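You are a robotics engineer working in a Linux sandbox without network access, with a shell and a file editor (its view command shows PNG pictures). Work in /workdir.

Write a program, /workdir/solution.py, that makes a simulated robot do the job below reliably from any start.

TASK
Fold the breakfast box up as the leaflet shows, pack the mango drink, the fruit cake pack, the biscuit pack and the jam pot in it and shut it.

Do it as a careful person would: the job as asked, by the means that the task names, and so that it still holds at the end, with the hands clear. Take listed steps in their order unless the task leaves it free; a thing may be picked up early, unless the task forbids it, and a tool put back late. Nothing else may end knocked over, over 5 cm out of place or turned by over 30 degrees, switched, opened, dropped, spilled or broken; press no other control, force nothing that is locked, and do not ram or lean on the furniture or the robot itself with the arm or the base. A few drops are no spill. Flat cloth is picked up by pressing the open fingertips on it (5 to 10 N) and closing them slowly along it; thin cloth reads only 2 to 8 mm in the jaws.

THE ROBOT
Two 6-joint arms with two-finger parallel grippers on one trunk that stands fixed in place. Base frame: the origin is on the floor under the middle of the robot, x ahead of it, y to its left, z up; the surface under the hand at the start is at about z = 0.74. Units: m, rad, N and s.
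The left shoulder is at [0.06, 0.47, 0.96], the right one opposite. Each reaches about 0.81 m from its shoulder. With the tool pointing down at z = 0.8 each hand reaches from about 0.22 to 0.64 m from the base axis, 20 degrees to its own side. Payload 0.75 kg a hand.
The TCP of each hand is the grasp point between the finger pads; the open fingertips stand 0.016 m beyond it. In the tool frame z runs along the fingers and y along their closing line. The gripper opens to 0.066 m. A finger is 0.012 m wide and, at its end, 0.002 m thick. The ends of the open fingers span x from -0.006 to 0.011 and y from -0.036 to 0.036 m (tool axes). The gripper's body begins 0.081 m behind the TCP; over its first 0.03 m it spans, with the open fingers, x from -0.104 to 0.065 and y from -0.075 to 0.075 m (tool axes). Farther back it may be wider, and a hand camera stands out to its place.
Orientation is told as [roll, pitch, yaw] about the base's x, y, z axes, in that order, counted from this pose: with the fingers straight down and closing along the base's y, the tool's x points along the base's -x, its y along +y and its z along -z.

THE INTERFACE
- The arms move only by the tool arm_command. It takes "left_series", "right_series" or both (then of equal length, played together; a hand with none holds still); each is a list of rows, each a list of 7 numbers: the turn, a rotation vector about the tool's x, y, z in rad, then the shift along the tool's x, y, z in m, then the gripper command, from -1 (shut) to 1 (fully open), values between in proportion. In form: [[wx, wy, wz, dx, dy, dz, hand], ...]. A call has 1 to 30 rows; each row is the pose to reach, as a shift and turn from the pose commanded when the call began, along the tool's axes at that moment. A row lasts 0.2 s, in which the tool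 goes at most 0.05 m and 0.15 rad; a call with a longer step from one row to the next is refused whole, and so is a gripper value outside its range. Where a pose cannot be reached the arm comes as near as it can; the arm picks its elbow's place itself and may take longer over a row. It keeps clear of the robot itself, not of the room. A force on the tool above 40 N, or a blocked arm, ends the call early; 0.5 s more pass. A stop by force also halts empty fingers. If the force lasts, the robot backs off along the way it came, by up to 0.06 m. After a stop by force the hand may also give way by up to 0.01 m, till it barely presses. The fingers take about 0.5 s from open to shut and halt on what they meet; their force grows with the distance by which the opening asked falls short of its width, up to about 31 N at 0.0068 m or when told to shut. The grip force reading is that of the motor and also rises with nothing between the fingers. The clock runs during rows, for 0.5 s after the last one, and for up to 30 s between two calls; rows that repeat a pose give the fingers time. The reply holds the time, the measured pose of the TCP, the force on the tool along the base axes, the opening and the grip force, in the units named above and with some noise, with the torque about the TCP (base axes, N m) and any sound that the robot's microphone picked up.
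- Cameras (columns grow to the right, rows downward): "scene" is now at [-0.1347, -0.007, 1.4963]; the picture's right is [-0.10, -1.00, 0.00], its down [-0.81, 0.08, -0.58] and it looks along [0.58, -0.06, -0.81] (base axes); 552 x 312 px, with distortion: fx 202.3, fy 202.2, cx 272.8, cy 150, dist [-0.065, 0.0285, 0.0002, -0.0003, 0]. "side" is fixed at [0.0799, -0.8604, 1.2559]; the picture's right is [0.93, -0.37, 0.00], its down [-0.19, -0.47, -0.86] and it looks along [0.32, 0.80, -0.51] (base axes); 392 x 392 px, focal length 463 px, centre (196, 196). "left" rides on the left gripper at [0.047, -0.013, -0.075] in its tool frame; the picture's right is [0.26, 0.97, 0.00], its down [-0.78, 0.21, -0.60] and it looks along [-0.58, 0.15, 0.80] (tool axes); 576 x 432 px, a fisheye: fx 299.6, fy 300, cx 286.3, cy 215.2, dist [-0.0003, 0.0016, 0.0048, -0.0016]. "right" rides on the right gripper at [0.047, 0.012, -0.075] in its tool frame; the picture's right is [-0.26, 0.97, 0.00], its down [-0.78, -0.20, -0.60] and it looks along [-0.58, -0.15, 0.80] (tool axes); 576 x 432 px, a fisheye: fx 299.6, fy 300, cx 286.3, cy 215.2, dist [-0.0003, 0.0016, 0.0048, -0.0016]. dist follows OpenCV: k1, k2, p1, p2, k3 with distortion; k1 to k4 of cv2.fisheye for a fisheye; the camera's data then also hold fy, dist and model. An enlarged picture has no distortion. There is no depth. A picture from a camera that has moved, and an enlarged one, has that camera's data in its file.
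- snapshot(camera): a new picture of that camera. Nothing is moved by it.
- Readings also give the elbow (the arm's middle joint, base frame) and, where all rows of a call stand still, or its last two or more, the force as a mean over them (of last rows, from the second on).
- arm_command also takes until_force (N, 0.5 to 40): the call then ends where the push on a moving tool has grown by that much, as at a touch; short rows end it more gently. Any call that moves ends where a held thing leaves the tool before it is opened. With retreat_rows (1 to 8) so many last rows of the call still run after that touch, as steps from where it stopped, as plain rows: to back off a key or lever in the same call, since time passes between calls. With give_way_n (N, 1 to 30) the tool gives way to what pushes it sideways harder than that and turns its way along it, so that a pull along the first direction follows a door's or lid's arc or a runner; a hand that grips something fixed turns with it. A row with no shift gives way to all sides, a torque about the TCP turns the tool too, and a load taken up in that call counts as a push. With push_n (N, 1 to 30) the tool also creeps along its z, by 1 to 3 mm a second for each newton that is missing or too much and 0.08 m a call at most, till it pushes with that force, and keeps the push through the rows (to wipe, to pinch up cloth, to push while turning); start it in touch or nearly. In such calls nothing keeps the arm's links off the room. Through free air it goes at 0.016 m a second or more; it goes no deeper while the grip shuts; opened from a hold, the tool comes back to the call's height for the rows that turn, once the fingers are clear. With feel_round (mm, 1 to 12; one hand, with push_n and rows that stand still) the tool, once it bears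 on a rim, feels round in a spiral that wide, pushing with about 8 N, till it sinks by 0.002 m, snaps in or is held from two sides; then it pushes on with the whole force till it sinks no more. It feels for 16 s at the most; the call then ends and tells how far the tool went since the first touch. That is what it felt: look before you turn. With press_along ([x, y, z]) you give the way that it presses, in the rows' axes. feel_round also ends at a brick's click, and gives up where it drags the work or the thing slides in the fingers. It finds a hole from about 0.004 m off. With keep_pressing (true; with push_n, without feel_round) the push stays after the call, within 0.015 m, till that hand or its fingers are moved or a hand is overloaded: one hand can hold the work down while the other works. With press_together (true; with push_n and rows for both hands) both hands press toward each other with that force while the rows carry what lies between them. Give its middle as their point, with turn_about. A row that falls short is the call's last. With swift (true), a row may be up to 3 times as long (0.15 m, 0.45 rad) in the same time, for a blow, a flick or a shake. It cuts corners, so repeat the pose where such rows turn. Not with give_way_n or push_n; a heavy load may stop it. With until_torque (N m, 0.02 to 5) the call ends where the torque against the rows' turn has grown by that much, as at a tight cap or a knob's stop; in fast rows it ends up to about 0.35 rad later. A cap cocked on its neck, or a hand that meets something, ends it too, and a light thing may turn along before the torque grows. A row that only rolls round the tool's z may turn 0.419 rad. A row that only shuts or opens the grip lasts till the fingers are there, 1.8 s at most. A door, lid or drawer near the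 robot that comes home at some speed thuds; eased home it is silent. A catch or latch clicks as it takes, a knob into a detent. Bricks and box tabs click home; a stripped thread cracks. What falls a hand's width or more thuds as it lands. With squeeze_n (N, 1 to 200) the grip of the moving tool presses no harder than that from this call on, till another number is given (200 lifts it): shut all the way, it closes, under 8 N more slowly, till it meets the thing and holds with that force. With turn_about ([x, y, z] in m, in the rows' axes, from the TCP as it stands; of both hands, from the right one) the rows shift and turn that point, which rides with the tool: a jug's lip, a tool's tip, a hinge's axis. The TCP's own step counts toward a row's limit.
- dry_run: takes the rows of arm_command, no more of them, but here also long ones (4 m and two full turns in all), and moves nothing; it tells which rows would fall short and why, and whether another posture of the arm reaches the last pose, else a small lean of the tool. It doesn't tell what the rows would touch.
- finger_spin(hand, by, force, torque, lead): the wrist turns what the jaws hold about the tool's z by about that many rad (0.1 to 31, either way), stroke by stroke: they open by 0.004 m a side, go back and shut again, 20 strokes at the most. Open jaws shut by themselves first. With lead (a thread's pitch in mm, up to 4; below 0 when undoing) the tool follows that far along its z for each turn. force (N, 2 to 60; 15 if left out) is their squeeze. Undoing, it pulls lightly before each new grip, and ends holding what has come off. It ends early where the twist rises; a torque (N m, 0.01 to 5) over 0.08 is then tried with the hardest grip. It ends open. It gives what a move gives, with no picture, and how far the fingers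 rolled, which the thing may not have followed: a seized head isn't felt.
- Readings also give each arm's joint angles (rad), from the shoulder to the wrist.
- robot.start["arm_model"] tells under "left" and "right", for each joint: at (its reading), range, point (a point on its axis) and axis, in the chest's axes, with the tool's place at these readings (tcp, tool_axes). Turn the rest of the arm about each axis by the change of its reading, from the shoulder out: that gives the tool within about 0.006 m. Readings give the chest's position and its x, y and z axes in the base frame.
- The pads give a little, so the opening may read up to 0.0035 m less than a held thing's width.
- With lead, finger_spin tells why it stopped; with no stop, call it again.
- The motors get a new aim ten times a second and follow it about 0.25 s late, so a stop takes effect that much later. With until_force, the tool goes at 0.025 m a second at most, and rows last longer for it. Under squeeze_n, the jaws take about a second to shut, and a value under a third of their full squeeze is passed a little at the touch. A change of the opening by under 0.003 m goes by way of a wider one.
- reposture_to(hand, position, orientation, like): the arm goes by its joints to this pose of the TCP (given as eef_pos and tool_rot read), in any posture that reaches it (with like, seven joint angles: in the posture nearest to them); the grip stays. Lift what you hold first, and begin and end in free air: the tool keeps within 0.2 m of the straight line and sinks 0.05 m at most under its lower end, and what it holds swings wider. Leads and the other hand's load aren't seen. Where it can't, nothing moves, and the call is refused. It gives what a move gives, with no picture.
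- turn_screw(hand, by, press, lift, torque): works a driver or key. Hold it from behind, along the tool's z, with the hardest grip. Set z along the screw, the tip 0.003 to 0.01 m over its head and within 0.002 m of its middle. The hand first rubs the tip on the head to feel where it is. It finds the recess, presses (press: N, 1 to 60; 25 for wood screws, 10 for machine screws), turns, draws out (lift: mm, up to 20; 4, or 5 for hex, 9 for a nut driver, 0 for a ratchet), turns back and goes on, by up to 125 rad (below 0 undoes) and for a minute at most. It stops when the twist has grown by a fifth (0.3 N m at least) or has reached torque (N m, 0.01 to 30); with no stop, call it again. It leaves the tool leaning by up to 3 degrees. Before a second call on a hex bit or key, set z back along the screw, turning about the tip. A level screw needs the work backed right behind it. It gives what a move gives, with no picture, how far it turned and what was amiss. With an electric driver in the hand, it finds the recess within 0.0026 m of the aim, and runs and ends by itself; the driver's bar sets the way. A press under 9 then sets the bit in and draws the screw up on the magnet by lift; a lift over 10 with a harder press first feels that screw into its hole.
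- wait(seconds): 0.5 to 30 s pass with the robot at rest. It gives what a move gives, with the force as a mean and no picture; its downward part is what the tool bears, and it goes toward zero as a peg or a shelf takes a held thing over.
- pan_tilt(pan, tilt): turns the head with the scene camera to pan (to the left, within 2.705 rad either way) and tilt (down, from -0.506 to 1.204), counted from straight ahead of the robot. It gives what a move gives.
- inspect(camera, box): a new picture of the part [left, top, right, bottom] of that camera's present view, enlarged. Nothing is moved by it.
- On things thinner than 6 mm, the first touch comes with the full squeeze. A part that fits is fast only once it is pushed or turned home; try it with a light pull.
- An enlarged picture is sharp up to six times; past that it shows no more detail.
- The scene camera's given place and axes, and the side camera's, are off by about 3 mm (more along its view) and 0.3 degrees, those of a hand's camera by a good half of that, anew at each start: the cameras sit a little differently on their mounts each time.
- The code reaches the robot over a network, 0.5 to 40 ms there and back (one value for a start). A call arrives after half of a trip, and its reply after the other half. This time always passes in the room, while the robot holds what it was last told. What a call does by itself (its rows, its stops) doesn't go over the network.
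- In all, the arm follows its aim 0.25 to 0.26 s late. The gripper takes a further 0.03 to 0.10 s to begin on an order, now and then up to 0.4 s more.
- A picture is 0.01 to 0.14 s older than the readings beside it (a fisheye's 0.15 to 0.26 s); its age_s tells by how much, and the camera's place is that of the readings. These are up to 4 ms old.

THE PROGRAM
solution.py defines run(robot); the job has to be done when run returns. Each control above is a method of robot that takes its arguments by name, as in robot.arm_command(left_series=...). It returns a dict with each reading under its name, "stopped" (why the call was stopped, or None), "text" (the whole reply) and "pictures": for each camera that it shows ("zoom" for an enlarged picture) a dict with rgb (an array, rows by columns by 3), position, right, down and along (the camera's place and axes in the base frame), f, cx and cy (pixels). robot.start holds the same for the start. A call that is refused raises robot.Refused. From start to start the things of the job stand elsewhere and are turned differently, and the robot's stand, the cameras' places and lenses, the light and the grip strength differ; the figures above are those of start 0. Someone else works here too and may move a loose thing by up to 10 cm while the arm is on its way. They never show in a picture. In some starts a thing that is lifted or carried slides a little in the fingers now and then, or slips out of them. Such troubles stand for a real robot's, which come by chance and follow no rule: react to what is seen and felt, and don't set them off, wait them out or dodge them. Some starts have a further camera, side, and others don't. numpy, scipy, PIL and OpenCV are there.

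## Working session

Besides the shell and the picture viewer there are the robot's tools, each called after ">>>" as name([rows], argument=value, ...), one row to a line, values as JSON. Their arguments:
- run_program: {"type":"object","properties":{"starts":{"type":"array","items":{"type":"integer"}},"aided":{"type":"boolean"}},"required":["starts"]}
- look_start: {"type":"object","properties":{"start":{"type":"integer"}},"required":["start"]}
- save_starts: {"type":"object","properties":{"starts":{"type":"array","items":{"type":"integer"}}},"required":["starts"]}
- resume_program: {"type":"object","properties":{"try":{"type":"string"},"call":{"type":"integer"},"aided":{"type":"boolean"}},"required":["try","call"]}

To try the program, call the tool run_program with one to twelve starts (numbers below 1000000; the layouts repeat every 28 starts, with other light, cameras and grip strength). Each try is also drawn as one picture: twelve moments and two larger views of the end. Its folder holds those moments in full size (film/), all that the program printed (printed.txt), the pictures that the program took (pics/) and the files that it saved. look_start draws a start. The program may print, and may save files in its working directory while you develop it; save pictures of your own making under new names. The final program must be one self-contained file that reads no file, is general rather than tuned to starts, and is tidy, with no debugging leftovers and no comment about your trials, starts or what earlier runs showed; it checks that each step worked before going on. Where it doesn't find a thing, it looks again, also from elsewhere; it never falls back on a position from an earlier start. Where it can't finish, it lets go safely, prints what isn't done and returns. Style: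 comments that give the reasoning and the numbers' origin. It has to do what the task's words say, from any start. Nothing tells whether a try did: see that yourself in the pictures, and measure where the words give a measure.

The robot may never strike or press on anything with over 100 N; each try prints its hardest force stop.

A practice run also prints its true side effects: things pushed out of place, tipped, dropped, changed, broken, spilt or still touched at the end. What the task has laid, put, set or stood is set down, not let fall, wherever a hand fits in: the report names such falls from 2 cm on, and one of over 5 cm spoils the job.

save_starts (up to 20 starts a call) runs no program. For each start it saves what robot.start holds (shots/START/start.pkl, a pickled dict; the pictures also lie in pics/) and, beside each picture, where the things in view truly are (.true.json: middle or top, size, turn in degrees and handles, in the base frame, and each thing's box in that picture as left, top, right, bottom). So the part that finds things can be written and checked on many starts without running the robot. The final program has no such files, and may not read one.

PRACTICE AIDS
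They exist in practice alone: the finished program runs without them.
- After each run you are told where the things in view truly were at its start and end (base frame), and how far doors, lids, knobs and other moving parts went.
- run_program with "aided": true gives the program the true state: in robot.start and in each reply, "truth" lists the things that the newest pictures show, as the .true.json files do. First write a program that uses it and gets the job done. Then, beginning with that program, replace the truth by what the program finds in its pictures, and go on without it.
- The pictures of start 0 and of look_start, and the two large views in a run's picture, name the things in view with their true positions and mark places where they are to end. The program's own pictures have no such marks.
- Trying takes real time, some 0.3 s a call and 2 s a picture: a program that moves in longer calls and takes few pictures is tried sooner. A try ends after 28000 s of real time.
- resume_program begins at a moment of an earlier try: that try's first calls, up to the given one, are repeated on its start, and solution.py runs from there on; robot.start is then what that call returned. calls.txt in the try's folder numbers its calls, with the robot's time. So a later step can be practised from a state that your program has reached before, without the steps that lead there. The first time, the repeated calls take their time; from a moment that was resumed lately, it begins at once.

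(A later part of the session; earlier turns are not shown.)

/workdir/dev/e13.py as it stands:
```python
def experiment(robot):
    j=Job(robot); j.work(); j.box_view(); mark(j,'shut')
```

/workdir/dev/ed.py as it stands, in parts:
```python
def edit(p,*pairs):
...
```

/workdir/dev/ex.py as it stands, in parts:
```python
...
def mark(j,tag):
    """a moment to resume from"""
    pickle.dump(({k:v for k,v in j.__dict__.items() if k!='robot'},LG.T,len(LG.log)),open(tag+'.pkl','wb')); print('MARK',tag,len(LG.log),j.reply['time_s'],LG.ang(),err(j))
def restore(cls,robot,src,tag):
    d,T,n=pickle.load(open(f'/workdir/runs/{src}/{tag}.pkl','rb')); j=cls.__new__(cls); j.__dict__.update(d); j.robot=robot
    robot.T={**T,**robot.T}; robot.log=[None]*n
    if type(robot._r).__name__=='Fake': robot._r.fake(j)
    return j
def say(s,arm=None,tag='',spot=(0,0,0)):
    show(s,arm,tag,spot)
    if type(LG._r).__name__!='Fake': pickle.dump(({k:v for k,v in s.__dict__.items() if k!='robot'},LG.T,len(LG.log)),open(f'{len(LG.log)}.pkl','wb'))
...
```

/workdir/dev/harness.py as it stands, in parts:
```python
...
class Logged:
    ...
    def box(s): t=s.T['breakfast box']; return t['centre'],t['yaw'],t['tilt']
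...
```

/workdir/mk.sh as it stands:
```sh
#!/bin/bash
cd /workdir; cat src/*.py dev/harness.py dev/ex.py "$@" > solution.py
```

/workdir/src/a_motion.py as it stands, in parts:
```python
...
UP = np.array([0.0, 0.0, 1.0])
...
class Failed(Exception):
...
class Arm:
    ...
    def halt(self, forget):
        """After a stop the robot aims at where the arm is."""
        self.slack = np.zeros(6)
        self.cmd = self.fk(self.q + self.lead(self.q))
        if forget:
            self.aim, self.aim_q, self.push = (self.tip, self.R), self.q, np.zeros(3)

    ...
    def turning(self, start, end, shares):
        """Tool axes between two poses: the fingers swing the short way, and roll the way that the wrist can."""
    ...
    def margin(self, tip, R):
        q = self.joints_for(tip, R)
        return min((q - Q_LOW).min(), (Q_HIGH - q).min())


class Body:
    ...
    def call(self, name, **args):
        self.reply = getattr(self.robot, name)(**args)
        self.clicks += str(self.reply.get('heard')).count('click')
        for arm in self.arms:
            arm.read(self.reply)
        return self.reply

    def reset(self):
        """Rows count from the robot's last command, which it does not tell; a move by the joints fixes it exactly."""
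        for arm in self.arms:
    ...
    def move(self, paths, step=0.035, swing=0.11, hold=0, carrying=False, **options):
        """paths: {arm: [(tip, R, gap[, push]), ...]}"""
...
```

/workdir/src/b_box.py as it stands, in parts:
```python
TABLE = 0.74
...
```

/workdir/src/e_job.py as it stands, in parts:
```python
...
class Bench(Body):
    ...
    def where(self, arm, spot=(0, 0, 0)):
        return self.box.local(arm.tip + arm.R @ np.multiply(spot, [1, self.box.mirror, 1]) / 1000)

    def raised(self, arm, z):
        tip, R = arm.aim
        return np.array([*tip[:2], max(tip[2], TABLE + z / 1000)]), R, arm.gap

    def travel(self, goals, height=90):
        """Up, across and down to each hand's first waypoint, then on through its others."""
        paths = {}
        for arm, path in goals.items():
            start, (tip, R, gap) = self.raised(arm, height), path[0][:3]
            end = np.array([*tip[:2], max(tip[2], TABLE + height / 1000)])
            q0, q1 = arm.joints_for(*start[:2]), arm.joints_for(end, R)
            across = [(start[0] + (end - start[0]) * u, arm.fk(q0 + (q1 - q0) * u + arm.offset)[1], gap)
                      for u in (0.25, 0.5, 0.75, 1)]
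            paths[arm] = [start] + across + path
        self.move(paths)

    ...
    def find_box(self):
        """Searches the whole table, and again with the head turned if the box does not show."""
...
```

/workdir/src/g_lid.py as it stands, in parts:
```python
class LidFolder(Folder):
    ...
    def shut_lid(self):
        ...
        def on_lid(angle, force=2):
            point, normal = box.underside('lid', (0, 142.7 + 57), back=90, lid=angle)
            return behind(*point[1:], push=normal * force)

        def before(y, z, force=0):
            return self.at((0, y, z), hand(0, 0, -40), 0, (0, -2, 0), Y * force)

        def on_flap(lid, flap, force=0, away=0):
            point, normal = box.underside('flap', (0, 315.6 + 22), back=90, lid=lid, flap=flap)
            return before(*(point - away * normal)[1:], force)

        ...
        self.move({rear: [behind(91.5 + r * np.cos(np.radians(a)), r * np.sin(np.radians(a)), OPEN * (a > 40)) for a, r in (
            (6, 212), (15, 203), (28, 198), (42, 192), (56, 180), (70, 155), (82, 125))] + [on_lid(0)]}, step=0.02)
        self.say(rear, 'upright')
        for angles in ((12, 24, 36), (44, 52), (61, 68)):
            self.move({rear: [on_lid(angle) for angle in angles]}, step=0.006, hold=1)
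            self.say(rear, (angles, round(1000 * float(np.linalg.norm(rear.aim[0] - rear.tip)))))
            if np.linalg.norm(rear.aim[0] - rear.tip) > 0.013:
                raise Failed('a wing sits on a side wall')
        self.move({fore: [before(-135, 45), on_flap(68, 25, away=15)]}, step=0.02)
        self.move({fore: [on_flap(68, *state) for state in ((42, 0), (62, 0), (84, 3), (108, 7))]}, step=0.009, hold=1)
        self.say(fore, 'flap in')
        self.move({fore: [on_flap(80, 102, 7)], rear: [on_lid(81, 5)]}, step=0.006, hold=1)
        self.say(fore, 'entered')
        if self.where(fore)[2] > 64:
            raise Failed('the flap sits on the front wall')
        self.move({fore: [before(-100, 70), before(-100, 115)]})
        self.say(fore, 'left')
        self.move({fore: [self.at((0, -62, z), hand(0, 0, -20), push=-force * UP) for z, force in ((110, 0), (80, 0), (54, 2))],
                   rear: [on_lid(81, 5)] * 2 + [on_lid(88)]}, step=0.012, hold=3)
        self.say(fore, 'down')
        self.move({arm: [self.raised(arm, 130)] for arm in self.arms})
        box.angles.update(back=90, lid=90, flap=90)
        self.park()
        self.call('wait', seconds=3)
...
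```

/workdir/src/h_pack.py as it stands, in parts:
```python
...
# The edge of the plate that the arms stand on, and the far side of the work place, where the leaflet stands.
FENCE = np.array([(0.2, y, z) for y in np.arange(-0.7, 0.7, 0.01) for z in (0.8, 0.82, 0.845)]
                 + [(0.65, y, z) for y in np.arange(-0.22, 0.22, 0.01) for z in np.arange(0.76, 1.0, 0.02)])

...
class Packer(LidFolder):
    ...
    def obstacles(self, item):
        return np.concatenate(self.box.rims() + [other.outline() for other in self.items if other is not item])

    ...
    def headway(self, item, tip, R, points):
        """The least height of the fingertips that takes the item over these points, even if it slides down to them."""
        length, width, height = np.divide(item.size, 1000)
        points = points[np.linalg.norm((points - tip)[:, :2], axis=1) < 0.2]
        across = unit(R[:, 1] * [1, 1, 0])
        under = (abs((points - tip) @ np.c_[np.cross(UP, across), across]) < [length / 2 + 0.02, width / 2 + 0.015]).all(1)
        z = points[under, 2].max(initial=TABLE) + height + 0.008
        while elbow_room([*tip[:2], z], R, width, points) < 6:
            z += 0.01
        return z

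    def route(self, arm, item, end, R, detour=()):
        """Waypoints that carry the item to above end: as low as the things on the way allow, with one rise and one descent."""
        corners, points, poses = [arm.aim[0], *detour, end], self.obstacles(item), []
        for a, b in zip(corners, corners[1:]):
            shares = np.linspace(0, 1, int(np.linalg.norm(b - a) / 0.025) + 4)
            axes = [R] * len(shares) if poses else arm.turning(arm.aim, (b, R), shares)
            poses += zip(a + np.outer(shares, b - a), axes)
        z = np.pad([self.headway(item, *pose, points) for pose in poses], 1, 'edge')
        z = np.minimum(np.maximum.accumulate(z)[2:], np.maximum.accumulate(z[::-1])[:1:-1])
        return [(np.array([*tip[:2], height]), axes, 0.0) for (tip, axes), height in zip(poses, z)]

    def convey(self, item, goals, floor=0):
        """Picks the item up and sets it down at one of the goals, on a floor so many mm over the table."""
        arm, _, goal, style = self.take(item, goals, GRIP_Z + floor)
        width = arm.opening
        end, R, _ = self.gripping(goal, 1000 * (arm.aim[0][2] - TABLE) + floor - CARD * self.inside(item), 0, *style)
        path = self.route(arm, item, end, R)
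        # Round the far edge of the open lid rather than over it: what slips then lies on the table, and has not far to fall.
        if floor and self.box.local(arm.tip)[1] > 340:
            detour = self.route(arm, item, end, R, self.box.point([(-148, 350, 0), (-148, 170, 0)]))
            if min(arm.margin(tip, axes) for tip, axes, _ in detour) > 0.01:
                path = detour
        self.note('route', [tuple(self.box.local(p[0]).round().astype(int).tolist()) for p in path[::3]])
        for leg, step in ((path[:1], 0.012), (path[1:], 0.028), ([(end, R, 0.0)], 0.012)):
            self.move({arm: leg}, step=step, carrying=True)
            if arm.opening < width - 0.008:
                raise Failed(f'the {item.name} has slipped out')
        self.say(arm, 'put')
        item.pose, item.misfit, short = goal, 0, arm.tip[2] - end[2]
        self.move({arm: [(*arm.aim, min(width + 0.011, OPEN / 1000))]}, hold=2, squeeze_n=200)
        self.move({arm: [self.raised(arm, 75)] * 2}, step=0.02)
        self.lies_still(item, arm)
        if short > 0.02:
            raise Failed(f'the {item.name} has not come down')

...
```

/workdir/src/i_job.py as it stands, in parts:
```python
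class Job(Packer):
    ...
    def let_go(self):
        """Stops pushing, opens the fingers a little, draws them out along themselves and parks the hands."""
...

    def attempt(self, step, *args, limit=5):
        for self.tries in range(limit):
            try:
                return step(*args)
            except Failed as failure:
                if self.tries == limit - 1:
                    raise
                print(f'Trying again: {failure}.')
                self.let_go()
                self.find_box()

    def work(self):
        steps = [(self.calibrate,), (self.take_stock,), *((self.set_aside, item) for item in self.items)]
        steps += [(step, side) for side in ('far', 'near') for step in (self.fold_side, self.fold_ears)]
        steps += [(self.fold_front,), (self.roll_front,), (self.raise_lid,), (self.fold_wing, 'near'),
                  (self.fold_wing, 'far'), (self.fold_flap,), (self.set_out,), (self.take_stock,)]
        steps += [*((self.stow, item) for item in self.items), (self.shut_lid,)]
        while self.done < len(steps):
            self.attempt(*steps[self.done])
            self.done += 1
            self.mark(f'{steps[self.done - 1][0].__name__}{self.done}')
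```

```bash
cd /workdir && cat > /tmp/e.py <<'E'
import sys; sys.path.insert(0,'dev'); from ed import edit
edit('src/h_pack.py',(("    def route(","        z = np.pad"),'''    def route(self, arm, item, end, R):
        """Waypoints that carry the item to above end: as low as the things on the way allow, with one rise and one descent."""
        start, points = arm.aim[0], np.r_[self.obstacles(item), PLATE]
        shares = np.linspace(0, 1, max(int(np.linalg.norm(end - start) / 0.025) + 2, 10))
        poses = list(zip(start + np.outer(shares, end - start), arm.turning(arm.aim, (end, R), np.minimum(3 * shares, 1))))
'''),(("        # Round the far edge","        for leg, step"),""),
("""FENCE = np.array([(0.2, y, z) for y in np.arange(-0.7, 0.7, 0.01) for z in (0.8, 0.82, 0.845)]
                 + [(0.65, y, z) for y in np.arange(-0.22, 0.22, 0.01) for z in np.arange(0.76, 1.0, 0.02)])""",
"""PLATE = np.array([(0.2, y, z) for y in np.arange(-0.7, 0.7, 0.01) for z in (0.8, 0.82, 0.845)])
LEAFLET = np.array([(0.65, y, z) for y in np.arange(-0.22, 0.22, 0.01) for z in np.arange(0.76, 1.0, 0.02)])"""),
("FENCE]","PLATE, LEAFLET]"),
("        z = points[under, 2].max(initial=TABLE) + height + 0.008\n","        z = points[under, 2].max(initial=TABLE) + height + 0.008\n"),
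("start, points = arm.aim[0], np.r_[self.obstacles(item), PLATE]","start, points = arm.aim[0], self.obstacles(item)"),
("R, width, points) < 6","R, width, np.r_[points, PLATE]) < 6"))
edit('src/i_job.py',(("    def attempt(","    def work("),'''    def attempt(self, step, *args, limit=6):
        for self.tries in range(limit):
            try:
                if self.tries:
                    self.let_go()
                    self.find_box()
                return step(*args)
            except Failed as failure:
                if self.tries == limit - 1:
                    raise
                print(f'Trying again: {failure}.')

'''))
edit('src/a_motion.py',("""        self.reply = getattr(self.robot, name)(**args)
""","""        try:
            self.reply = getattr(self.robot, name)(**args)
        except self.robot.Refused as refusal:
            for arm in self.arms:
                arm.halt(forget=True)
            self.astray = name != 'reposture_to'
            raise Failed(f'the robot refuses: {refusal}') from None
"""))
E
python3 /tmp/e.py; ./mk.sh dev/e13.py; for s in 6 21 27 15; do CL=6 python3 dev/fake.py $s | grep -v roll_front; grep -E "Error|Trying" /tmp/fake_start$s/dev.txt; done
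cat > dev/e14.py <<'E'
def experiment(robot):
    j=restore(Job,robot,'053_start6','shut'); j.box.angles.update(back=50,lid=50,flap=60); j.tries=1; j.let_go(); j.find_box(); j.attempt(j.shut_lid,limit=2); mark(j,'shut')
E
./mk.sh dev/e14.py
```

```text
6 | sim time | 531.7 | lines | 368
21 | sim time | 534.7 | lines | 370
    send:224<travel:620<take:1264 plate 5 rf2+
27 | sim time | 518.7 | lines | 366
15 | sim time | 500.0 | lines | 354
```

>>> resume_program(try="053_start6", call=338, aided=true)

```text
start 6: the program ran to its end; ended at 632 s after 17 calls; force stops 0; side effects: none; picture: runs/054_start6/film.png
truly, at the start (base frame, m): breakfast box middle [0.406, -0.122, 0.741], turned -11.0 degrees; mango drink middle [0.368, 0.458, 0.756], turned 133.0 degrees; breakfast box inside top [0.406, -0.121, 0.743], turned -11.0 degrees; fruit cake pack middle [0.505, 0.325, 0.756], turned -128.0 degrees; biscuit pack middle [0.3, -0.43, 0.753], turned -105.0 degrees; jam pot middle [0.389, -0.409, 0.757], turned -98.0 degrees; breakfast box left back ear middle [0.309, 0.016, 0.741], turned to 0.0 degrees (shut 90.0, open 0.0); breakfast box front wall middle [0.383, -0.237, 0.741], turned to -0.0 degrees (shut 90.0, open 0.0); breakfast box left lid wing middle [0.342, 0.128, 0.741], turned to 0.0 degrees (shut 90.0, open 0.0); breakfast box wall top middle [0.377, -0.266, 0.741], turned to -0.0 degrees (shut 90.0, open 0.0); breakfast box back wall middle [0.429, -0.008, 0.741], turned to -0.0 degrees (shut 90.0, open 0.0); breakfast box inner wall middle [0.371, -0.294, 0.741], turned to -0.0 degrees (shut 90.0, open 0.0); breakfast box lid middle [0.451, 0.102, 0.741], turned to 0.0 degrees (shut 90.0, open 0.0); breakfast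 box left front ear middle [0.263, -0.214, 0.741], turned to -0.0 degrees (shut 90.0, open 0.0); breakfast box left side middle [0.286, -0.098, 0.741], turned to 0.0 degrees (shut 90.0, open 0.0); breakfast box right front ear middle [0.502, -0.262, 0.741], turned to -0.0 degrees (shut 90.0, open 0.0)
truly, at the end (base frame, m): breakfast box middle [0.404, -0.034, 0.741], turned -2.0 degrees; mango drink middle [0.459, 0.163, 0.756], turned -89.0 degrees; breakfast box inside top [0.404, -0.033, 0.743], turned -2.0 degrees; fruit cake pack middle [0.364, -0.002, 0.759], turned 89.0 degrees; biscuit pack middle [0.364, -0.065, 0.756], turned 179.0 degrees; jam pot middle [0.445, -0.07, 0.76], turned -48.0 degrees; breakfast box wall top middle [0.402, -0.123, 0.793], turned to 89.0 degrees (shut 90.0, open 0.0); breakfast box front wall middle [0.402, -0.126, 0.767], turned to 89.4 degrees (shut 90.0, open 0.0); breakfast box left front ear middle [0.334, -0.121, 0.767], turned to 89.6 degrees (shut 90.0, open 0.0); breakfast box inner wall middle [0.402, -0.119, 0.768], turned to 90.2 degrees (shut 90.0, open 0.0); breakfast box right front ear middle [0.47, -0.125, 0.767], turned to 89.6 degrees (shut 90.0, open 0.0); breakfast box lid middle [0.407, 0.067, 0.865], turned to 52.8 degrees (shut 90.0, open 0.0); breakfast box left lid wing middle [0.314, 0.049, 0.864], turned to 86.8 degrees (shut 90.0, open 0.0); breakfast box back wall middle [0.407, 0.073, 0.762], turned to 52.0 degrees (shut 90.0, open 0.0); breakfast box lid flap middle [0.406, 0.031, 0.965], turned to 24.3 degrees (shut 90.0, open 0.0); breakfast box left back ear middle [0.339, 0.055, 0.767], turned to 90.8 degrees (shut 90.0, open 0.0)
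truly, parts that move: breakfast box left back ear turns from 90 (shut) to 0 (open) degrees: 0 at the start, -1.4 to 159.8 on the way, 90.8 at the end; breakfast box front wall turns from 90 (shut) to 0 (open) degrees: -0 at the start, -0 to 90.6 on the way, 89.4 at the end; breakfast box left lid wing turns from 90 (shut) to 0 (open) degrees: 0 at the start, 0 to 152.9 on the way, 86.8 at the end; breakfast box wall top turns from 90 (shut) to 0 (open) degrees: -0 at the start, -0.2 to 97.9 on the way, 89 at the end; breakfast box back wall turns from 90 (shut) to 0 (open) degrees: -0 at the start, -2.2 to 90.5 on the way, 52 at the end; breakfast box inner wall turns from 90 (shut) to 0 (open) degrees: -0 at the start, -0.6 to 111.2 on the way, 90.2 at the end; breakfast box lid turns from 90 (shut) to 0 (open) degrees: 0 at the start, -1.1 to 90.1 on the way, 52.8 at the end; breakfast box left front ear turns from 90 (shut) to 0 (open) degrees: -0 at the start, -1.4 to 154.8 on the way, 89.6 at the end
```

```bash
cd /workdir && cat > dev/t.sh <<'E'
#!/bin/bash
# t.sh run from to : dev.txt without the wall angles
sed 's/  */ /g' /workdir/runs/$1/dev.txt | sed -n "/${2:-.}/,/${3:-zzzz}/p" | sed -E 's/front=[0-9.?]+ top=[0-9.?]+ inner=[0-9.?]+//; s/(side|ear)[A-Z]+=[-0-9.?]+ //g' | cut -c1-170
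E
chmod +x dev/t.sh; dev/t.sh 054_start6
```

```text
 located (319, 0.056)
upright 348 619.2 l [ 2.9 122.5 88. ] F [6. 5. 3.] 66.1  back=54.2 lid=59.8 flap=24.3? wingR=88.3 wingL=89.4? err[ 3.7 -4.2 -0.7]
((12, 24, 36), 13) 349 621.8 l [-7.8 96.2 84.6] F [ 8. 20. 14.] 65.5  back=63.6 lid=60.1 flap=24.3? wingR=88.3? wingL=88.6 err[-3.9 4.5 1.5]
((44, 52), 25) 350 623.3 l [-14.9 88.8 84.6] F [10. 29. 22.] 65.1  back=65.6 lid=59.2 flap=24.3? wingR=88.3? wingL=87.3 err[-9.6 9.2 2.4]
Trying again: a wing sits on a side wall.
experiment:1491 attempt:1394 shut_lid:1114 travel:620 move:182 Error Failed('the right hand cannot reach [ 0.465 -0.184 0.999] [ 0.4869 0.9021 0.3514 0.3964 2.161 -0.2188
```

```bash
cd /workdir && cat > /tmp/e.py <<'E'
import sys; sys.path.insert(0,'dev'); from ed import edit
edit('src/g_lid.py',(("        self.move({fore: [before(-135, 45)","        self.move({fore: [before(-100, 70)"),'''        for lid in (68, 64, 60):
            self.move({fore: [before(-135, 60), on_flap(lid, 30, away=15)], rear: [on_lid(lid)]}, step=0.02)
            self.move({fore: [on_flap(lid, *state) for state in ((45, 0), (62, 0), (84, 3), (108, 7))]}, step=0.009, hold=1)
            self.say(fore, 'flap in')
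            self.move({fore: [on_flap(80, 102, 7)], rear: [on_lid(81, 5)]}, step=0.006, hold=1)
            self.say(fore, 'entered')
            if self.where(fore)[2] < 64:
                break
        else:
            raise Failed('the flap sits on the front wall')
'''))
edit('src/e_job.py',(("    def raised(","    def travel("),'''    def above(self, arm, waypoint, z):
        """The waypoint raised to z mm over the table, or as near to that as the arm gets."""
        tip, R, gap = waypoint[:3]
        rises = np.arange(TABLE + z / 1000 - tip[2], 0, -0.005)
        return tip + next((rise for rise in rises if arm.margin(tip + rise * UP, R) > 0), 0) * UP, R, gap

    def raised(self, arm, z):
        return self.above(arm, (*arm.aim, arm.gap), z)

'''),("""            start, (tip, R, gap) = self.raised(arm, height), path[0][:3]
            end = np.array([*tip[:2], max(tip[2], TABLE + height / 1000)])
""","""            start, (end, R, gap) = self.raised(arm, height), self.above(arm, path[0], height)
"""))
E
python3 /tmp/e.py; ./mk.sh dev/e13.py; for s in 1 3; do CL=6 python3 dev/fake.py $s | grep -v roll_front; grep -E "Error|Trying" /tmp/fake_start$s/dev.txt; done
```

```text
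1 | sim time | 529.2 | lines | 376
3 | sim time | 537.4 | lines | 378
    send:224<travel:624<take:1271 plate -1 rf2+
    send:224<take:1279<convey:1311 plate -1 rf3+
    send:224<take:1283<convey:1311 plate 3 rcam
    send:224<convey:1316<stow:1347 plate 3 rcam
```

>>> run_program(starts=[1,3,5,7,8,10,11,13,14,16,6,12], aided=true)

```text
start 1: the program ran to its end; ended at 644 s after 365 calls; force stops 1, the hardest at 40 N; side effects: none; picture: runs/055_start1/film.png
truly, at the start (base frame, m): breakfast box middle [0.453, 0.088, 0.741], turned 153.0 degrees; mango drink middle [0.408, 0.4, 0.756], turned 78.0 degrees; breakfast box inside top [0.452, 0.086, 0.743], turned 153.0 degrees; fruit cake pack middle [0.591, 0.446, 0.756], turned -105.0 degrees; biscuit pack middle [0.472, -0.266, 0.753], turned -144.0 degrees; jam pot middle [0.45, -0.42, 0.757], turned -70.0 degrees; breakfast box right front ear middle [0.399, 0.248, 0.741], turned to -0.0 degrees (shut 90.0, open 0.0); breakfast box lid middle [0.348, -0.116, 0.741], turned to -0.0 degrees (shut 90.0, open 0.0); breakfast box right lid wing middle [0.247, -0.067, 0.741], turned to 0.0 degrees (shut 90.0, open 0.0); breakfast box back wall middle [0.399, -0.016, 0.741], turned to -0.0 degrees (shut 90.0, open 0.0); breakfast box lid flap middle [0.298, -0.211, 0.741], turned to 0.0 degrees (shut 90.0, open 0.0); breakfast box right side middle [0.345, 0.144, 0.741], turned to 0.0 degrees (shut 90.0, open 0.0); breakfast box left lid wing middle [0.446, -0.17, 0.741], turned to 0.0 degrees (shut 90.0, open 0.0); breakfast box right back ear middle [0.291, 0.04, 0.741], turned to 0.0 degrees (shut 90.0, open 0.0); breakfast box front wall middle [0.507, 0.192, 0.741], turned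 to -0.0 degrees (shut 90.0, open 0.0); breakfast box wall top middle [0.52, 0.218, 0.741], turned to -0.0 degrees (shut 90.0, open 0.0)
truly, at the end (base frame, m): breakfast box middle [0.409, 0.037, 0.741], turned -176.0 degrees; mango drink middle [0.447, 0.063, 0.759], turned 93.0 degrees; breakfast box inside top [0.409, 0.036, 0.743], turned -176.0 degrees; fruit cake pack middle [0.367, 0.067, 0.759], turned 92.0 degrees; biscuit pack middle [0.367, -0.015, 0.756], turned 4.0 degrees; jam pot middle [0.452, -0.013, 0.76], turned 79.0 degrees; breakfast box lid flap middle [0.424, -0.196, 0.917], turned to 57.0 degrees (shut 90.0, open 0.0); breakfast box right lid wing middle [0.328, -0.145, 0.842], turned to 89.4 degrees (shut 90.0, open 0.0); breakfast box lid middle [0.421, -0.153, 0.828], turned to 36.1 degrees (shut 90.0, open 0.0); breakfast box wall top middle [0.403, 0.126, 0.793], turned to 79.7 degrees (shut 90.0, open 0.0); breakfast box left lid wing middle [0.513, -0.133, 0.842], turned to 86.3 degrees (shut 90.0, open 0.0); breakfast box front wall middle [0.403, 0.129, 0.767], turned to 89.5 degrees (shut 90.0, open 0.0); breakfast box right front ear middle [0.336, 0.121, 0.768], turned to 89.7 degrees (shut 90.0, open 0.0); breakfast box inner wall middle [0.404, 0.122, 0.769], turned to 99.3 degrees (shut 90.0, open 0.0); breakfast box left front ear middle [0.471, 0.13, 0.768], turned to 89.7 degrees (shut 90.0, open 0.0); breakfast box back wall middle [0.416, -0.078, 0.749], turned to 18.0 degrees (shut 90.0, open 0.0)
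truly, parts that move: breakfast box right front ear turns from 90 (shut) to 0 (open) degrees: -0 at the start, -2.2 to 152 on the way, 89.7 at the end; breakfast box lid turns from 90 (shut) to 0 (open) degrees: -0 at the start, -1.1 to 80.2 on the way, 36.1 at the end; breakfast box right lid wing turns from 90 (shut) to 0 (open) degrees: 0 at the start, -0.1 to 152.9 on the way, 89.4 at the end; breakfast box back wall turns from 90 (shut) to 0 (open) degrees: -0 at the start, -2.2 to 38.5 on the way, 18 at the end; breakfast box lid flap turns from 90 (shut) to 0 (open) degrees: 0 at the start, -17.5 to 107 on the way, 57 at the end; breakfast box right side turns from 90 (shut) to 0 (open) degrees: 0 at the start, 0 to 135.5 on the way, 88.8 at the end; breakfast box left lid wing turns from 90 (shut) to 0 (open) degrees: 0 at the start, -0.2 to 149.7 on the way, 86.3 at the end; breakfast box right back ear turns from 90 (shut) to 0 (open) degrees: 0 at the start, -2.2 to 157.3 on the way, 103.5 at the end

start 3: the program ran to its end; ended at 626 s after 358 calls; force stops 0; side effects: none; picture: runs/055_start3/film.png
truly, at the start (base frame, m): breakfast box middle [0.427, -0.035, 0.741], turned 146.0 degrees; mango drink middle [0.316, 0.313, 0.756], turned 167.0 degrees; breakfast box inside top [0.426, -0.037, 0.743], turned 146.0 degrees; fruit cake pack middle [0.431, 0.338, 0.756], turned -141.0 degrees; biscuit pack middle [0.243, -0.44, 0.753], turned -114.0 degrees; jam pot middle [0.476, -0.41, 0.757], turned 16.0 degrees; breakfast box right side middle [0.326, 0.033, 0.741], turned to 0.0 degrees (shut 90.0, open 0.0); breakfast box back wall middle [0.362, -0.133, 0.741], turned to -0.0 degrees (shut 90.0, open 0.0);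 breakfast box right front ear middle [0.391, 0.13, 0.741], turned to -0.0 degrees (shut 90.0, open 0.0); breakfast box lid middle [0.299, -0.226, 0.741], turned to 0.0 degrees (shut 90.0, open 0.0); breakfast box left back ear middle [0.463, -0.2, 0.741], turned to 0.0 degrees (shut 90.0, open 0.0); breakfast box left lid wing middle [0.39, -0.291, 0.741], turned to 0.0 degrees (shut 90.0, open 0.0); breakfast box front wall middle [0.492, 0.062, 0.741], turned to -0.0 degrees (shut 90.0, open 0.0); breakfast box right back ear middle [0.261, -0.064, 0.741], turned to 0.0 degrees (shut 90.0, open 0.0); breakfast box wall top middle [0.509, 0.086, 0.741], turned to -0.0 degrees (shut 90.0, open 0.0); breakfast box right lid wing middle [0.204, -0.166, 0.741], turned to 0.0 degrees (shut 90.0, open 0.0)
truly, at the end (base frame, m): breakfast box middle [0.384, 0.015, 0.741], turned -179.0 degrees; mango drink middle [0.424, 0.039, 0.759], turned -88.0 degrees; breakfast box inside top [0.384, 0.013, 0.743], turned -179.0 degrees; biscuit pack middle [0.345, -0.039, 0.756], turned -179.0 degrees; jam pot middle [0.425, -0.048, 0.76], turned -111.0 degrees; breakfast box wall top middle [0.382, 0.103, 0.793], turned to 79.5 degrees (shut 90.0, open 0.0); breakfast box front wall middle [0.382, 0.106, 0.767], turned to 89.5 degrees (shut 90.0, open 0.0); breakfast box back wall middle [0.386, -0.078, 0.767], turned to 88.6 degrees (shut 90.0, open 0.0); breakfast box inner wall middle [0.382, 0.099, 0.769], turned to 99.6 degrees (shut 90.0, open 0.0); breakfast box lid flap middle [0.382, 0.095, 0.766], turned to 86.9 degrees (shut 90.0, open 0.0); breakfast box left front ear middle [0.449, 0.105, 0.767], turned to 89.6 degrees (shut 90.0, open 0.0); breakfast box right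 front ear middle [0.314, 0.101, 0.767], turned to 89.6 degrees (shut 90.0, open 0.0); breakfast box left back ear middle [0.454, -0.072, 0.767], turned to 89.9 degrees (shut 90.0, open 0.0); breakfast box right back ear middle [0.318, -0.075, 0.767], turned to 89.5 degrees (shut 90.0, open 0.0); breakfast box lid middle [0.384, 0.008, 0.79], turned to 93.1 degrees (shut 90.0, open 0.0); breakfast box left lid wing middle [0.476, 0.013, 0.77], turned to 89.3 degrees (shut 90.0, open 0.0)
truly, parts that move: breakfast box right side turns from 90 (shut) to 0 (open) degrees: 0 at the start, 0 to 133.8 on the way, 88.7 at the end; breakfast box back wall turns from 90 (shut) to 0 (open) degrees: -0 at the start, -2.2 to 90.5 on the way, 88.6 at the end; breakfast box right front ear turns from 90 (shut) to 0 (open) degrees: -0 at the start, -0.1 to 148.1 on the way, 89.6 at the end; breakfast box lid turns from 90 (shut) to 0 (open) degrees: 0 at the start, -2.9 to 93.1 on the way, 93.1 at the end; breakfast box left back ear turns from 90 (shut) to 0 (open) degrees: 0 at the start, -0.3 to 154.8 on the way, 89.9 at the end; breakfast box left lid wing turns from 90 (shut) to 0 (open) degrees: 0 at the start, -0.7 to 152.6 on the way, 89.3 at the end; breakfast box front wall turns from 90 (shut) to 0 (open) degrees: -0 at the start, -0.1 to 90.7 on the way, 89.5 at the end; breakfast box right back ear turns from 90 (shut) to 0 (open) degrees: 0 at the start, -0.3 to 157.1 on the way, 89.5 at the end

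start 5: the program ran to its end; ended at 619 s after 350 calls; force stops 0; side effects: none; picture: runs/055_start5/film.png
truly, at the start (base frame, m): breakfast box middle [0.427, 0.185, 0.741], turned 177.0 degrees; mango drink middle [0.331, 0.451, 0.756], turned -160.0 degrees; breakfast box inside top [0.426, 0.183, 0.743], turned 177.0 degrees; fruit cake pack middle [0.493, 0.504, 0.756], turned 40.0 degrees; biscuit pack middle [0.44, -0.276, 0.753], turned 117.0 degrees; jam pot middle [0.572, -0.261, 0.757], turned -82.0 degrees; breakfast box right lid wing middle [0.303, -0.042, 0.741], turned to 0.0 degrees (shut 90.0, open 0.0); breakfast box lid middle [0.415, -0.044, 0.741], turned to 0.0 degrees (shut 90.0, open 0.0); breakfast box right back ear middle [0.299, 0.074, 0.741], turned to 0.0 degrees (shut 90.0, open 0.0); breakfast box back wall middle [0.421, 0.068, 0.741], turned to -0.0 degrees (shut 90.0, open 0.0); breakfast box inner wall middle [0.435, 0.359, 0.741], turned to -0.0 degrees (shut 90.0, open 0.0); breakfast box wall top middle [0.434, 0.331, 0.741], turned to -0.0 degrees (shut 90.0, open 0.0); breakfast box lid flap middle [0.41, -0.152, 0.741], turned to 0.0 degrees (shut 90.0, open 0.0); breakfast box front wall middle [0.432, 0.302, 0.741], turned to -0.0 degrees (shut 90.0, open 0.0); breakfast box right front ear middle [0.31, 0.308, 0.741], turned to -0.0 degrees (shut 90.0, open 0.0); breakfast box left lid wing middle [0.527, -0.053, 0.741], turned to 0.0 degrees (shut 90.0, open 0.0)
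truly, at the end (base frame, m): breakfast box middle [0.394, 0.019, 0.741], turned 178.0 degrees; mango drink middle [0.434, 0.038, 0.759], turned -92.0 degrees; breakfast box inside top [0.393, 0.017, 0.743], turned 178.0 degrees; fruit cake pack middle [0.355, 0.045, 0.759], turned -92.0 degrees; biscuit pack middle [0.354, -0.032, 0.756], turned -2.0 degrees; jam pot middle [0.432, -0.041, 0.76], turned 95.0 degrees; breakfast box wall top middle [0.397, 0.107, 0.793], turned to 78.4 degrees (shut 90.0, open 0.0); breakfast box front wall middle [0.397, 0.111, 0.767], turned to 89.6 degrees (shut 90.0, open 0.0); breakfast box inner wall middle [0.397, 0.104, 0.769], turned to 100.6 degrees (shut 90.0, open 0.0); breakfast box back wall middle [0.39, -0.073, 0.767], turned to 88.8 degrees (shut 90.0, open 0.0); breakfast box lid flap middle [0.397, 0.099, 0.766], turned to 87.0 degrees (shut 90.0, open 0.0); breakfast box right front ear middle [0.33, 0.11, 0.767], turned to 89.6 degrees (shut 90.0, open 0.0); breakfast box left front ear middle [0.464, 0.105, 0.767], turned to 89.6 degrees (shut 90.0, open 0.0); breakfast box left back ear middle [0.458, -0.072, 0.767], turned to 89.6 degrees (shut 90.0, open 0.0); breakfast box right back ear middle [0.322, -0.067, 0.767], turned to 89.5 degrees (shut 90.0, open 0.0); breakfast box lid middle [0.393, 0.013, 0.79], turned to 93.0 degrees (shut 90.0, open 0.0)
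truly, parts that move: breakfast box right lid wing turns from 90 (shut) to 0 (open) degrees: 0 at the start, 0 to 154.3 on the way, 90.1 at the end; breakfast box lid turns from 90 (shut) to 0 (open) degrees: 0 at the start, -2.6 to 93 on the way, 93 at the end; breakfast box right back ear turns from 90 (shut) to 0 (open) degrees: 0 at the start, -0.6 to 154.9 on the way, 89.5 at the end; breakfast box back wall turns from 90 (shut) to 0 (open) degrees: -0 at the start, -2.2 to 90.5 on the way, 88.8 at the end; breakfast box inner wall turns from 90 (shut) to 0 (open) degrees: -0 at the start, -2.4 to 112 on the way, 100.6 at the end; breakfast box wall top turns from 90 (shut) to 0 (open) degrees: -0 at the start, -1.3 to 94.3 on the way, 78.4 at the end; breakfast box lid flap turns from 90 (shut) to 0 (open) degrees: 0 at the start, -27.6 to 112.2 on the way, 87 at the end; breakfast box front wall turns from 90 (shut) to 0 (open) degrees: -0 at the start, -0 to 90.6 on the way, 89.6 at the end

start 7: the program ran to its end; ended at 625 s after 356 calls; force stops 1, the hardest at 40 N; side effects: none; picture: runs/055_start7/film.png
truly, at the start (base frame, m): breakfast box middle [0.462, 0.07, 0.741], turned -175.0 degrees; mango drink middle [0.319, 0.318, 0.756], turned 78.0 degrees; breakfast box inside top [0.462, 0.068, 0.743], turned -175.0 degrees; fruit cake pack middle [0.329, 0.442, 0.756], turned -48.0 degrees; biscuit pack middle [0.327, -0.371, 0.753], turned -134.0 degrees; jam pot middle [0.445, -0.479, 0.757], turned 174.0 degrees; breakfast box inner wall middle [0.446, 0.244, 0.741], turned to -0.0 degrees (shut 90.0, open 0.0); breakfast box wall top middle [0.448, 0.215, 0.741], turned to -0.0 degrees (shut 90.0, open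 0.0); breakfast box front wall middle [0.451, 0.187, 0.741], turned to -0.0 degrees (shut 90.0, open 0.0); breakfast box right lid wing middle [0.373, -0.172, 0.741], turned to 0.0 degrees (shut 90.0, open 0.0); breakfast box right back ear middle [0.352, -0.058, 0.741], turned to 0.0 degrees (shut 90.0, open 0.0); breakfast box right front ear middle [0.329, 0.175, 0.741], turned to -0.0 degrees (shut 90.0, open 0.0); breakfast box left front ear middle [0.572, 0.198, 0.741], turned to -0.0 degrees (shut 90.0, open 0.0); breakfast box lid middle [0.484, -0.158, 0.741], turned to 0.0 degrees (shut 90.0, open 0.0); breakfast box back wall middle [0.473, -0.047, 0.741], turned to -0.0 degrees (shut 90.0, open 0.0); breakfast box right side middle [0.341, 0.058, 0.741], turned to 0.0 degrees (shut 90.0, open 0.0)
truly, at the end (base frame, m): breakfast box middle [0.407, 0.034, 0.741], turned -177.0 degrees; mango drink middle [0.445, 0.063, 0.759], turned 93.0 degrees; breakfast box inside top [0.407, 0.033, 0.743], turned -177.0 degrees; fruit cake pack middle [0.365, 0.059, 0.759], turned -87.0 degrees; biscuit pack middle [0.366, -0.019, 0.756], turned 3.0 degrees; jam pot middle [0.45, -0.021, 0.76], turned -131.0 degrees; breakfast box lid flap middle [0.421, -0.193, 0.923], turned to 57.1 degrees (shut 90.0, open 0.0); breakfast box right lid wing middle [0.326, -0.144, 0.846], turned to 89.8 degrees (shut 90.0, open 0.0); breakfast box lid middle [0.419, -0.153, 0.832], turned to 33.6 degrees (shut 90.0, open 0.0); breakfast box wall top middle [0.402, 0.123, 0.793], turned to 80.6 degrees (shut 90.0, open 0.0); breakfast box left lid wing middle [0.512, -0.133, 0.846], turned to 83.9 degrees (shut 90.0, open 0.0); breakfast box front wall middle [0.402, 0.126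, 0.767], turned to 89.5 degrees (shut 90.0, open 0.0); breakfast box right front ear middle [0.334, 0.118, 0.768], turned to 89.6 degrees (shut 90.0, open 0.0); breakfast box inner wall middle [0.402, 0.119, 0.769], turned to 98.5 degrees (shut 90.0, open 0.0); breakfast box left front ear middle [0.47, 0.126, 0.768], turned to 89.7 degrees (shut 90.0, open 0.0); breakfast box back wall middle [0.414, -0.081, 0.751], turned to 22.2 degrees (shut 90.0, open 0.0)
truly, parts that move: breakfast box inner wall turns from 90 (shut) to 0 (open) degrees: -0 at the start, -1.4 to 109.3 on the way, 98.5 at the end; breakfast box wall top turns from 90 (shut) to 0 (open) degrees: -0 at the start, -0.2 to 98.4 on the way, 80.6 at the end; breakfast box front wall turns from 90 (shut) to 0 (open) degrees: -0 at the start, -0 to 90.6 on the way, 89.5 at the end; breakfast box right lid wing turns from 90 (shut) to 0 (open) degrees: 0 at the start, -0.1 to 153.7 on the way, 89.8 at the end; breakfast box right back ear turns from 90 (shut) to 0 (open) degrees: 0 at the start, -2.3 to 157.4 on the way, 90.4 at the end; breakfast box right front ear turns from 90 (shut) to 0 (open) degrees: -0 at the start, -2.4 to 153.9 on the way, 89.6 at the end; breakfast box left front ear turns from 90 (shut) to 0 (open) degrees: -0 at the start, -0.6 to 146.9 on the way, 89.7 at the end; breakfast box lid turns from 90 (shut) to 0 (open) degrees: 0 at the start, -1.1 to 75.1 on the way, 33.6 at the end

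start 8: the program ran to its end; ended at 450 s after 272 calls; force stops 0; side effects: none; picture: runs/055_start8/film.png
truly, at the start (base frame, m): breakfast box middle [0.403, 0.111, 0.741], turned 169.0 degrees; mango drink middle [0.311, 0.506, 0.756], turned 35.0 degrees; breakfast box inside top [0.403, 0.109, 0.743], turned 169.0 degrees; fruit cake pack middle [0.515, 0.509, 0.756], turned 132.0 degrees; biscuit pack middle [0.317, -0.327, 0.753], turned 112.0 degrees; jam pot middle [0.508, -0.281, 0.757], turned -107.0 degrees; breakfast box inner wall middle [0.436, 0.283, 0.741], turned to -0.0 degrees (shut 90.0, open 0.0); breakfast box back wall middle [0.382, -0.004, 0.741], turned to -0.0 degrees (shut 90.0, open 0.0); breakfast box lid middle [0.361, -0.114, 0.741], turned to 0.0 degrees (shut 90.0, open 0.0); breakfast box wall top middle [0.43, 0.255, 0.741], turned to -0.0 degrees (shut 90.0, open 0.0); breakfast box right lid wing middle [0.25, -0.097, 0.741], turned to 0.0 degrees (shut 90.0, open 0.0); breakfast box right back ear middle [0.262, 0.019, 0.741], turned to 0.0 degrees (shut 90.0, open 0.0); breakfast box front wall middle [0.425, 0.226, 0.741], turned to -0.0 degrees (shut 90.0, open 0.0); breakfast box right front ear middle [0.305, 0.249, 0.741], turned to -0.0 degrees (shut 90.0, open 0.0); breakfast box left lid wing middle [0.47, -0.138, 0.741], turned to 0.0 degrees (shut 90.0, open 0.0); breakfast box left back ear middle [0.502, -0.026, 0.741], turned to 0.0 degrees (shut 90.0, open 0.0)
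truly, at the end (base frame, m): breakfast box middle [0.453, 0.068, 0.742], turned 175.0 degrees; mango drink middle [0.311, 0.506, 0.756], turned 35.0 degrees; breakfast box inside top [0.453, 0.066, 0.743], turned 175.0 degrees; fruit cake pack middle [0.515, 0.509, 0.756], turned 132.0 degrees; biscuit pack middle [0.39, -0.438, 0.753], turned -180.0 degrees; jam pot middle [0.507, -0.441, 0.757], turned 106.0 degrees; breakfast box lid flap middle [0.424, -0.268, 0.742], turned to 0.2 degrees (shut 90.0, open 0.0); breakfast box wall top middle [0.463, 0.19, 0.785], turned to 38.5 degrees (shut 90.0, open 0.0); breakfast box inner wall middle [0.461, 0.166, 0.797], turned to 70.1 degrees (shut 90.0, open 0.0); breakfast box right front ear middle [0.387, 0.163, 0.773], turned to 86.3 degrees (shut 90.0, open 0.0); breakfast box front wall middle [0.462, 0.175, 0.762], turned to 51.9 degrees (shut 90.0, open 0.0); breakfast box right lid wing middle [0.322, -0.155, 0.742], turned to 0.2 degrees (shut 90.0, open 0.0); breakfast box lid middle [0.433, -0.161, 0.741], turned to 0.0 degrees (shut 90.0, open 0.0); breakfast box left front ear middle [0.533, 0.152, 0.772], turned to 85.0 degrees (shut 90.0, open 0.0); breakfast box left lid wing middle [0.545, -0.174, 0.742], turned to 0.2 degrees (shut 90.0, open 0.0); breakfast box right side middle [0.351, 0.076, 0.767], turned to 77.9 degrees (shut 90.0, open 0.0)
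truly, parts that move: breakfast box inner wall turns from 90 (shut) to 0 (open) degrees: -0 at the start, -1.1 to 119.5 on the way, 70.1 at the end; breakfast box back wall turns from 90 (shut) to 0 (open) degrees: -0 at the start, -0.1 to 0.4 on the way, 0.2 at the end; breakfast box lid turns from 90 (shut) to 0 (open) degrees: 0 at the start, -0.3 to 1.2 on the way, 0 at the end; breakfast box wall top turns from 90 (shut) to 0 (open) degrees: -0 at the start, -1.2 to 88.9 on the way, 38.5 at the end; breakfast box right lid wing turns from 90 (shut) to 0 (open) degrees: 0 at the start, 0 to 0.3 on the way, 0.2 at the end; breakfast box right back ear turns from 90 (shut) to 0 (open) degrees: 0 at the start, -2.3 to 159.4 on the way, 88.3 at the end; breakfast box front wall turns from 90 (shut) to 0 (open) degrees: -0 at the start, -0 to 90.6 on the way, 51.9 at the end; breakfast box right front ear turns from 90 (shut) to 0 (open) degrees: -0 at the start, -2.3 to 154.5 on the way, 86.3 at the end

start 10: the program ran to its end; ended at 607 s after 346 calls; force stops 1, the hardest at 51 N; side effects: none; picture: runs/055_start10/film.png
truly, at the start (base frame, m): breakfast box middle [0.374, 0.068, 0.741], turned -155.0 degrees; mango drink middle [0.298, 0.478, 0.756], turned 60.0 degrees; breakfast box inside top [0.374, 0.066, 0.743], turned -155.0 degrees; fruit cake pack middle [0.512, 0.349, 0.756], turned 18.0 degrees; biscuit pack middle [0.372, -0.36, 0.753], turned 133.0 degrees; jam pot middle [0.364, -0.505, 0.757], turned -141.0 degrees; breakfast box front wall middle [0.325, 0.174, 0.741], turned to -0.0 degrees (shut 90.0, open 0.0); breakfast box wall top middle [0.312, 0.2, 0.741], turned to -0.0 degrees (shut 90.0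, open 0.0); breakfast box inner wall middle [0.301, 0.226, 0.741], turned to -0.0 degrees (shut 90.0, open 0.0); breakfast box right front ear middle [0.214, 0.123, 0.741], turned to -0.0 degrees (shut 90.0, open 0.0); breakfast box right side middle [0.263, 0.016, 0.741], turned to 0.0 degrees (shut 90.0, open 0.0); breakfast box left front ear middle [0.435, 0.225, 0.741], turned to -0.0 degrees (shut 90.0, open 0.0); breakfast box right back ear middle [0.312, -0.09, 0.741], turned to 0.0 degrees (shut 90.0, open 0.0); breakfast box left side middle [0.485, 0.119, 0.741], turned to 0.0 degrees (shut 90.0, open 0.0); breakfast box right lid wing middle [0.37, -0.191, 0.741], turned to 0.0 degrees (shut 90.0, open 0.0); breakfast box back wall middle [0.423, -0.039, 0.741], turned to -0.0 degrees (shut 90.0, open 0.0)
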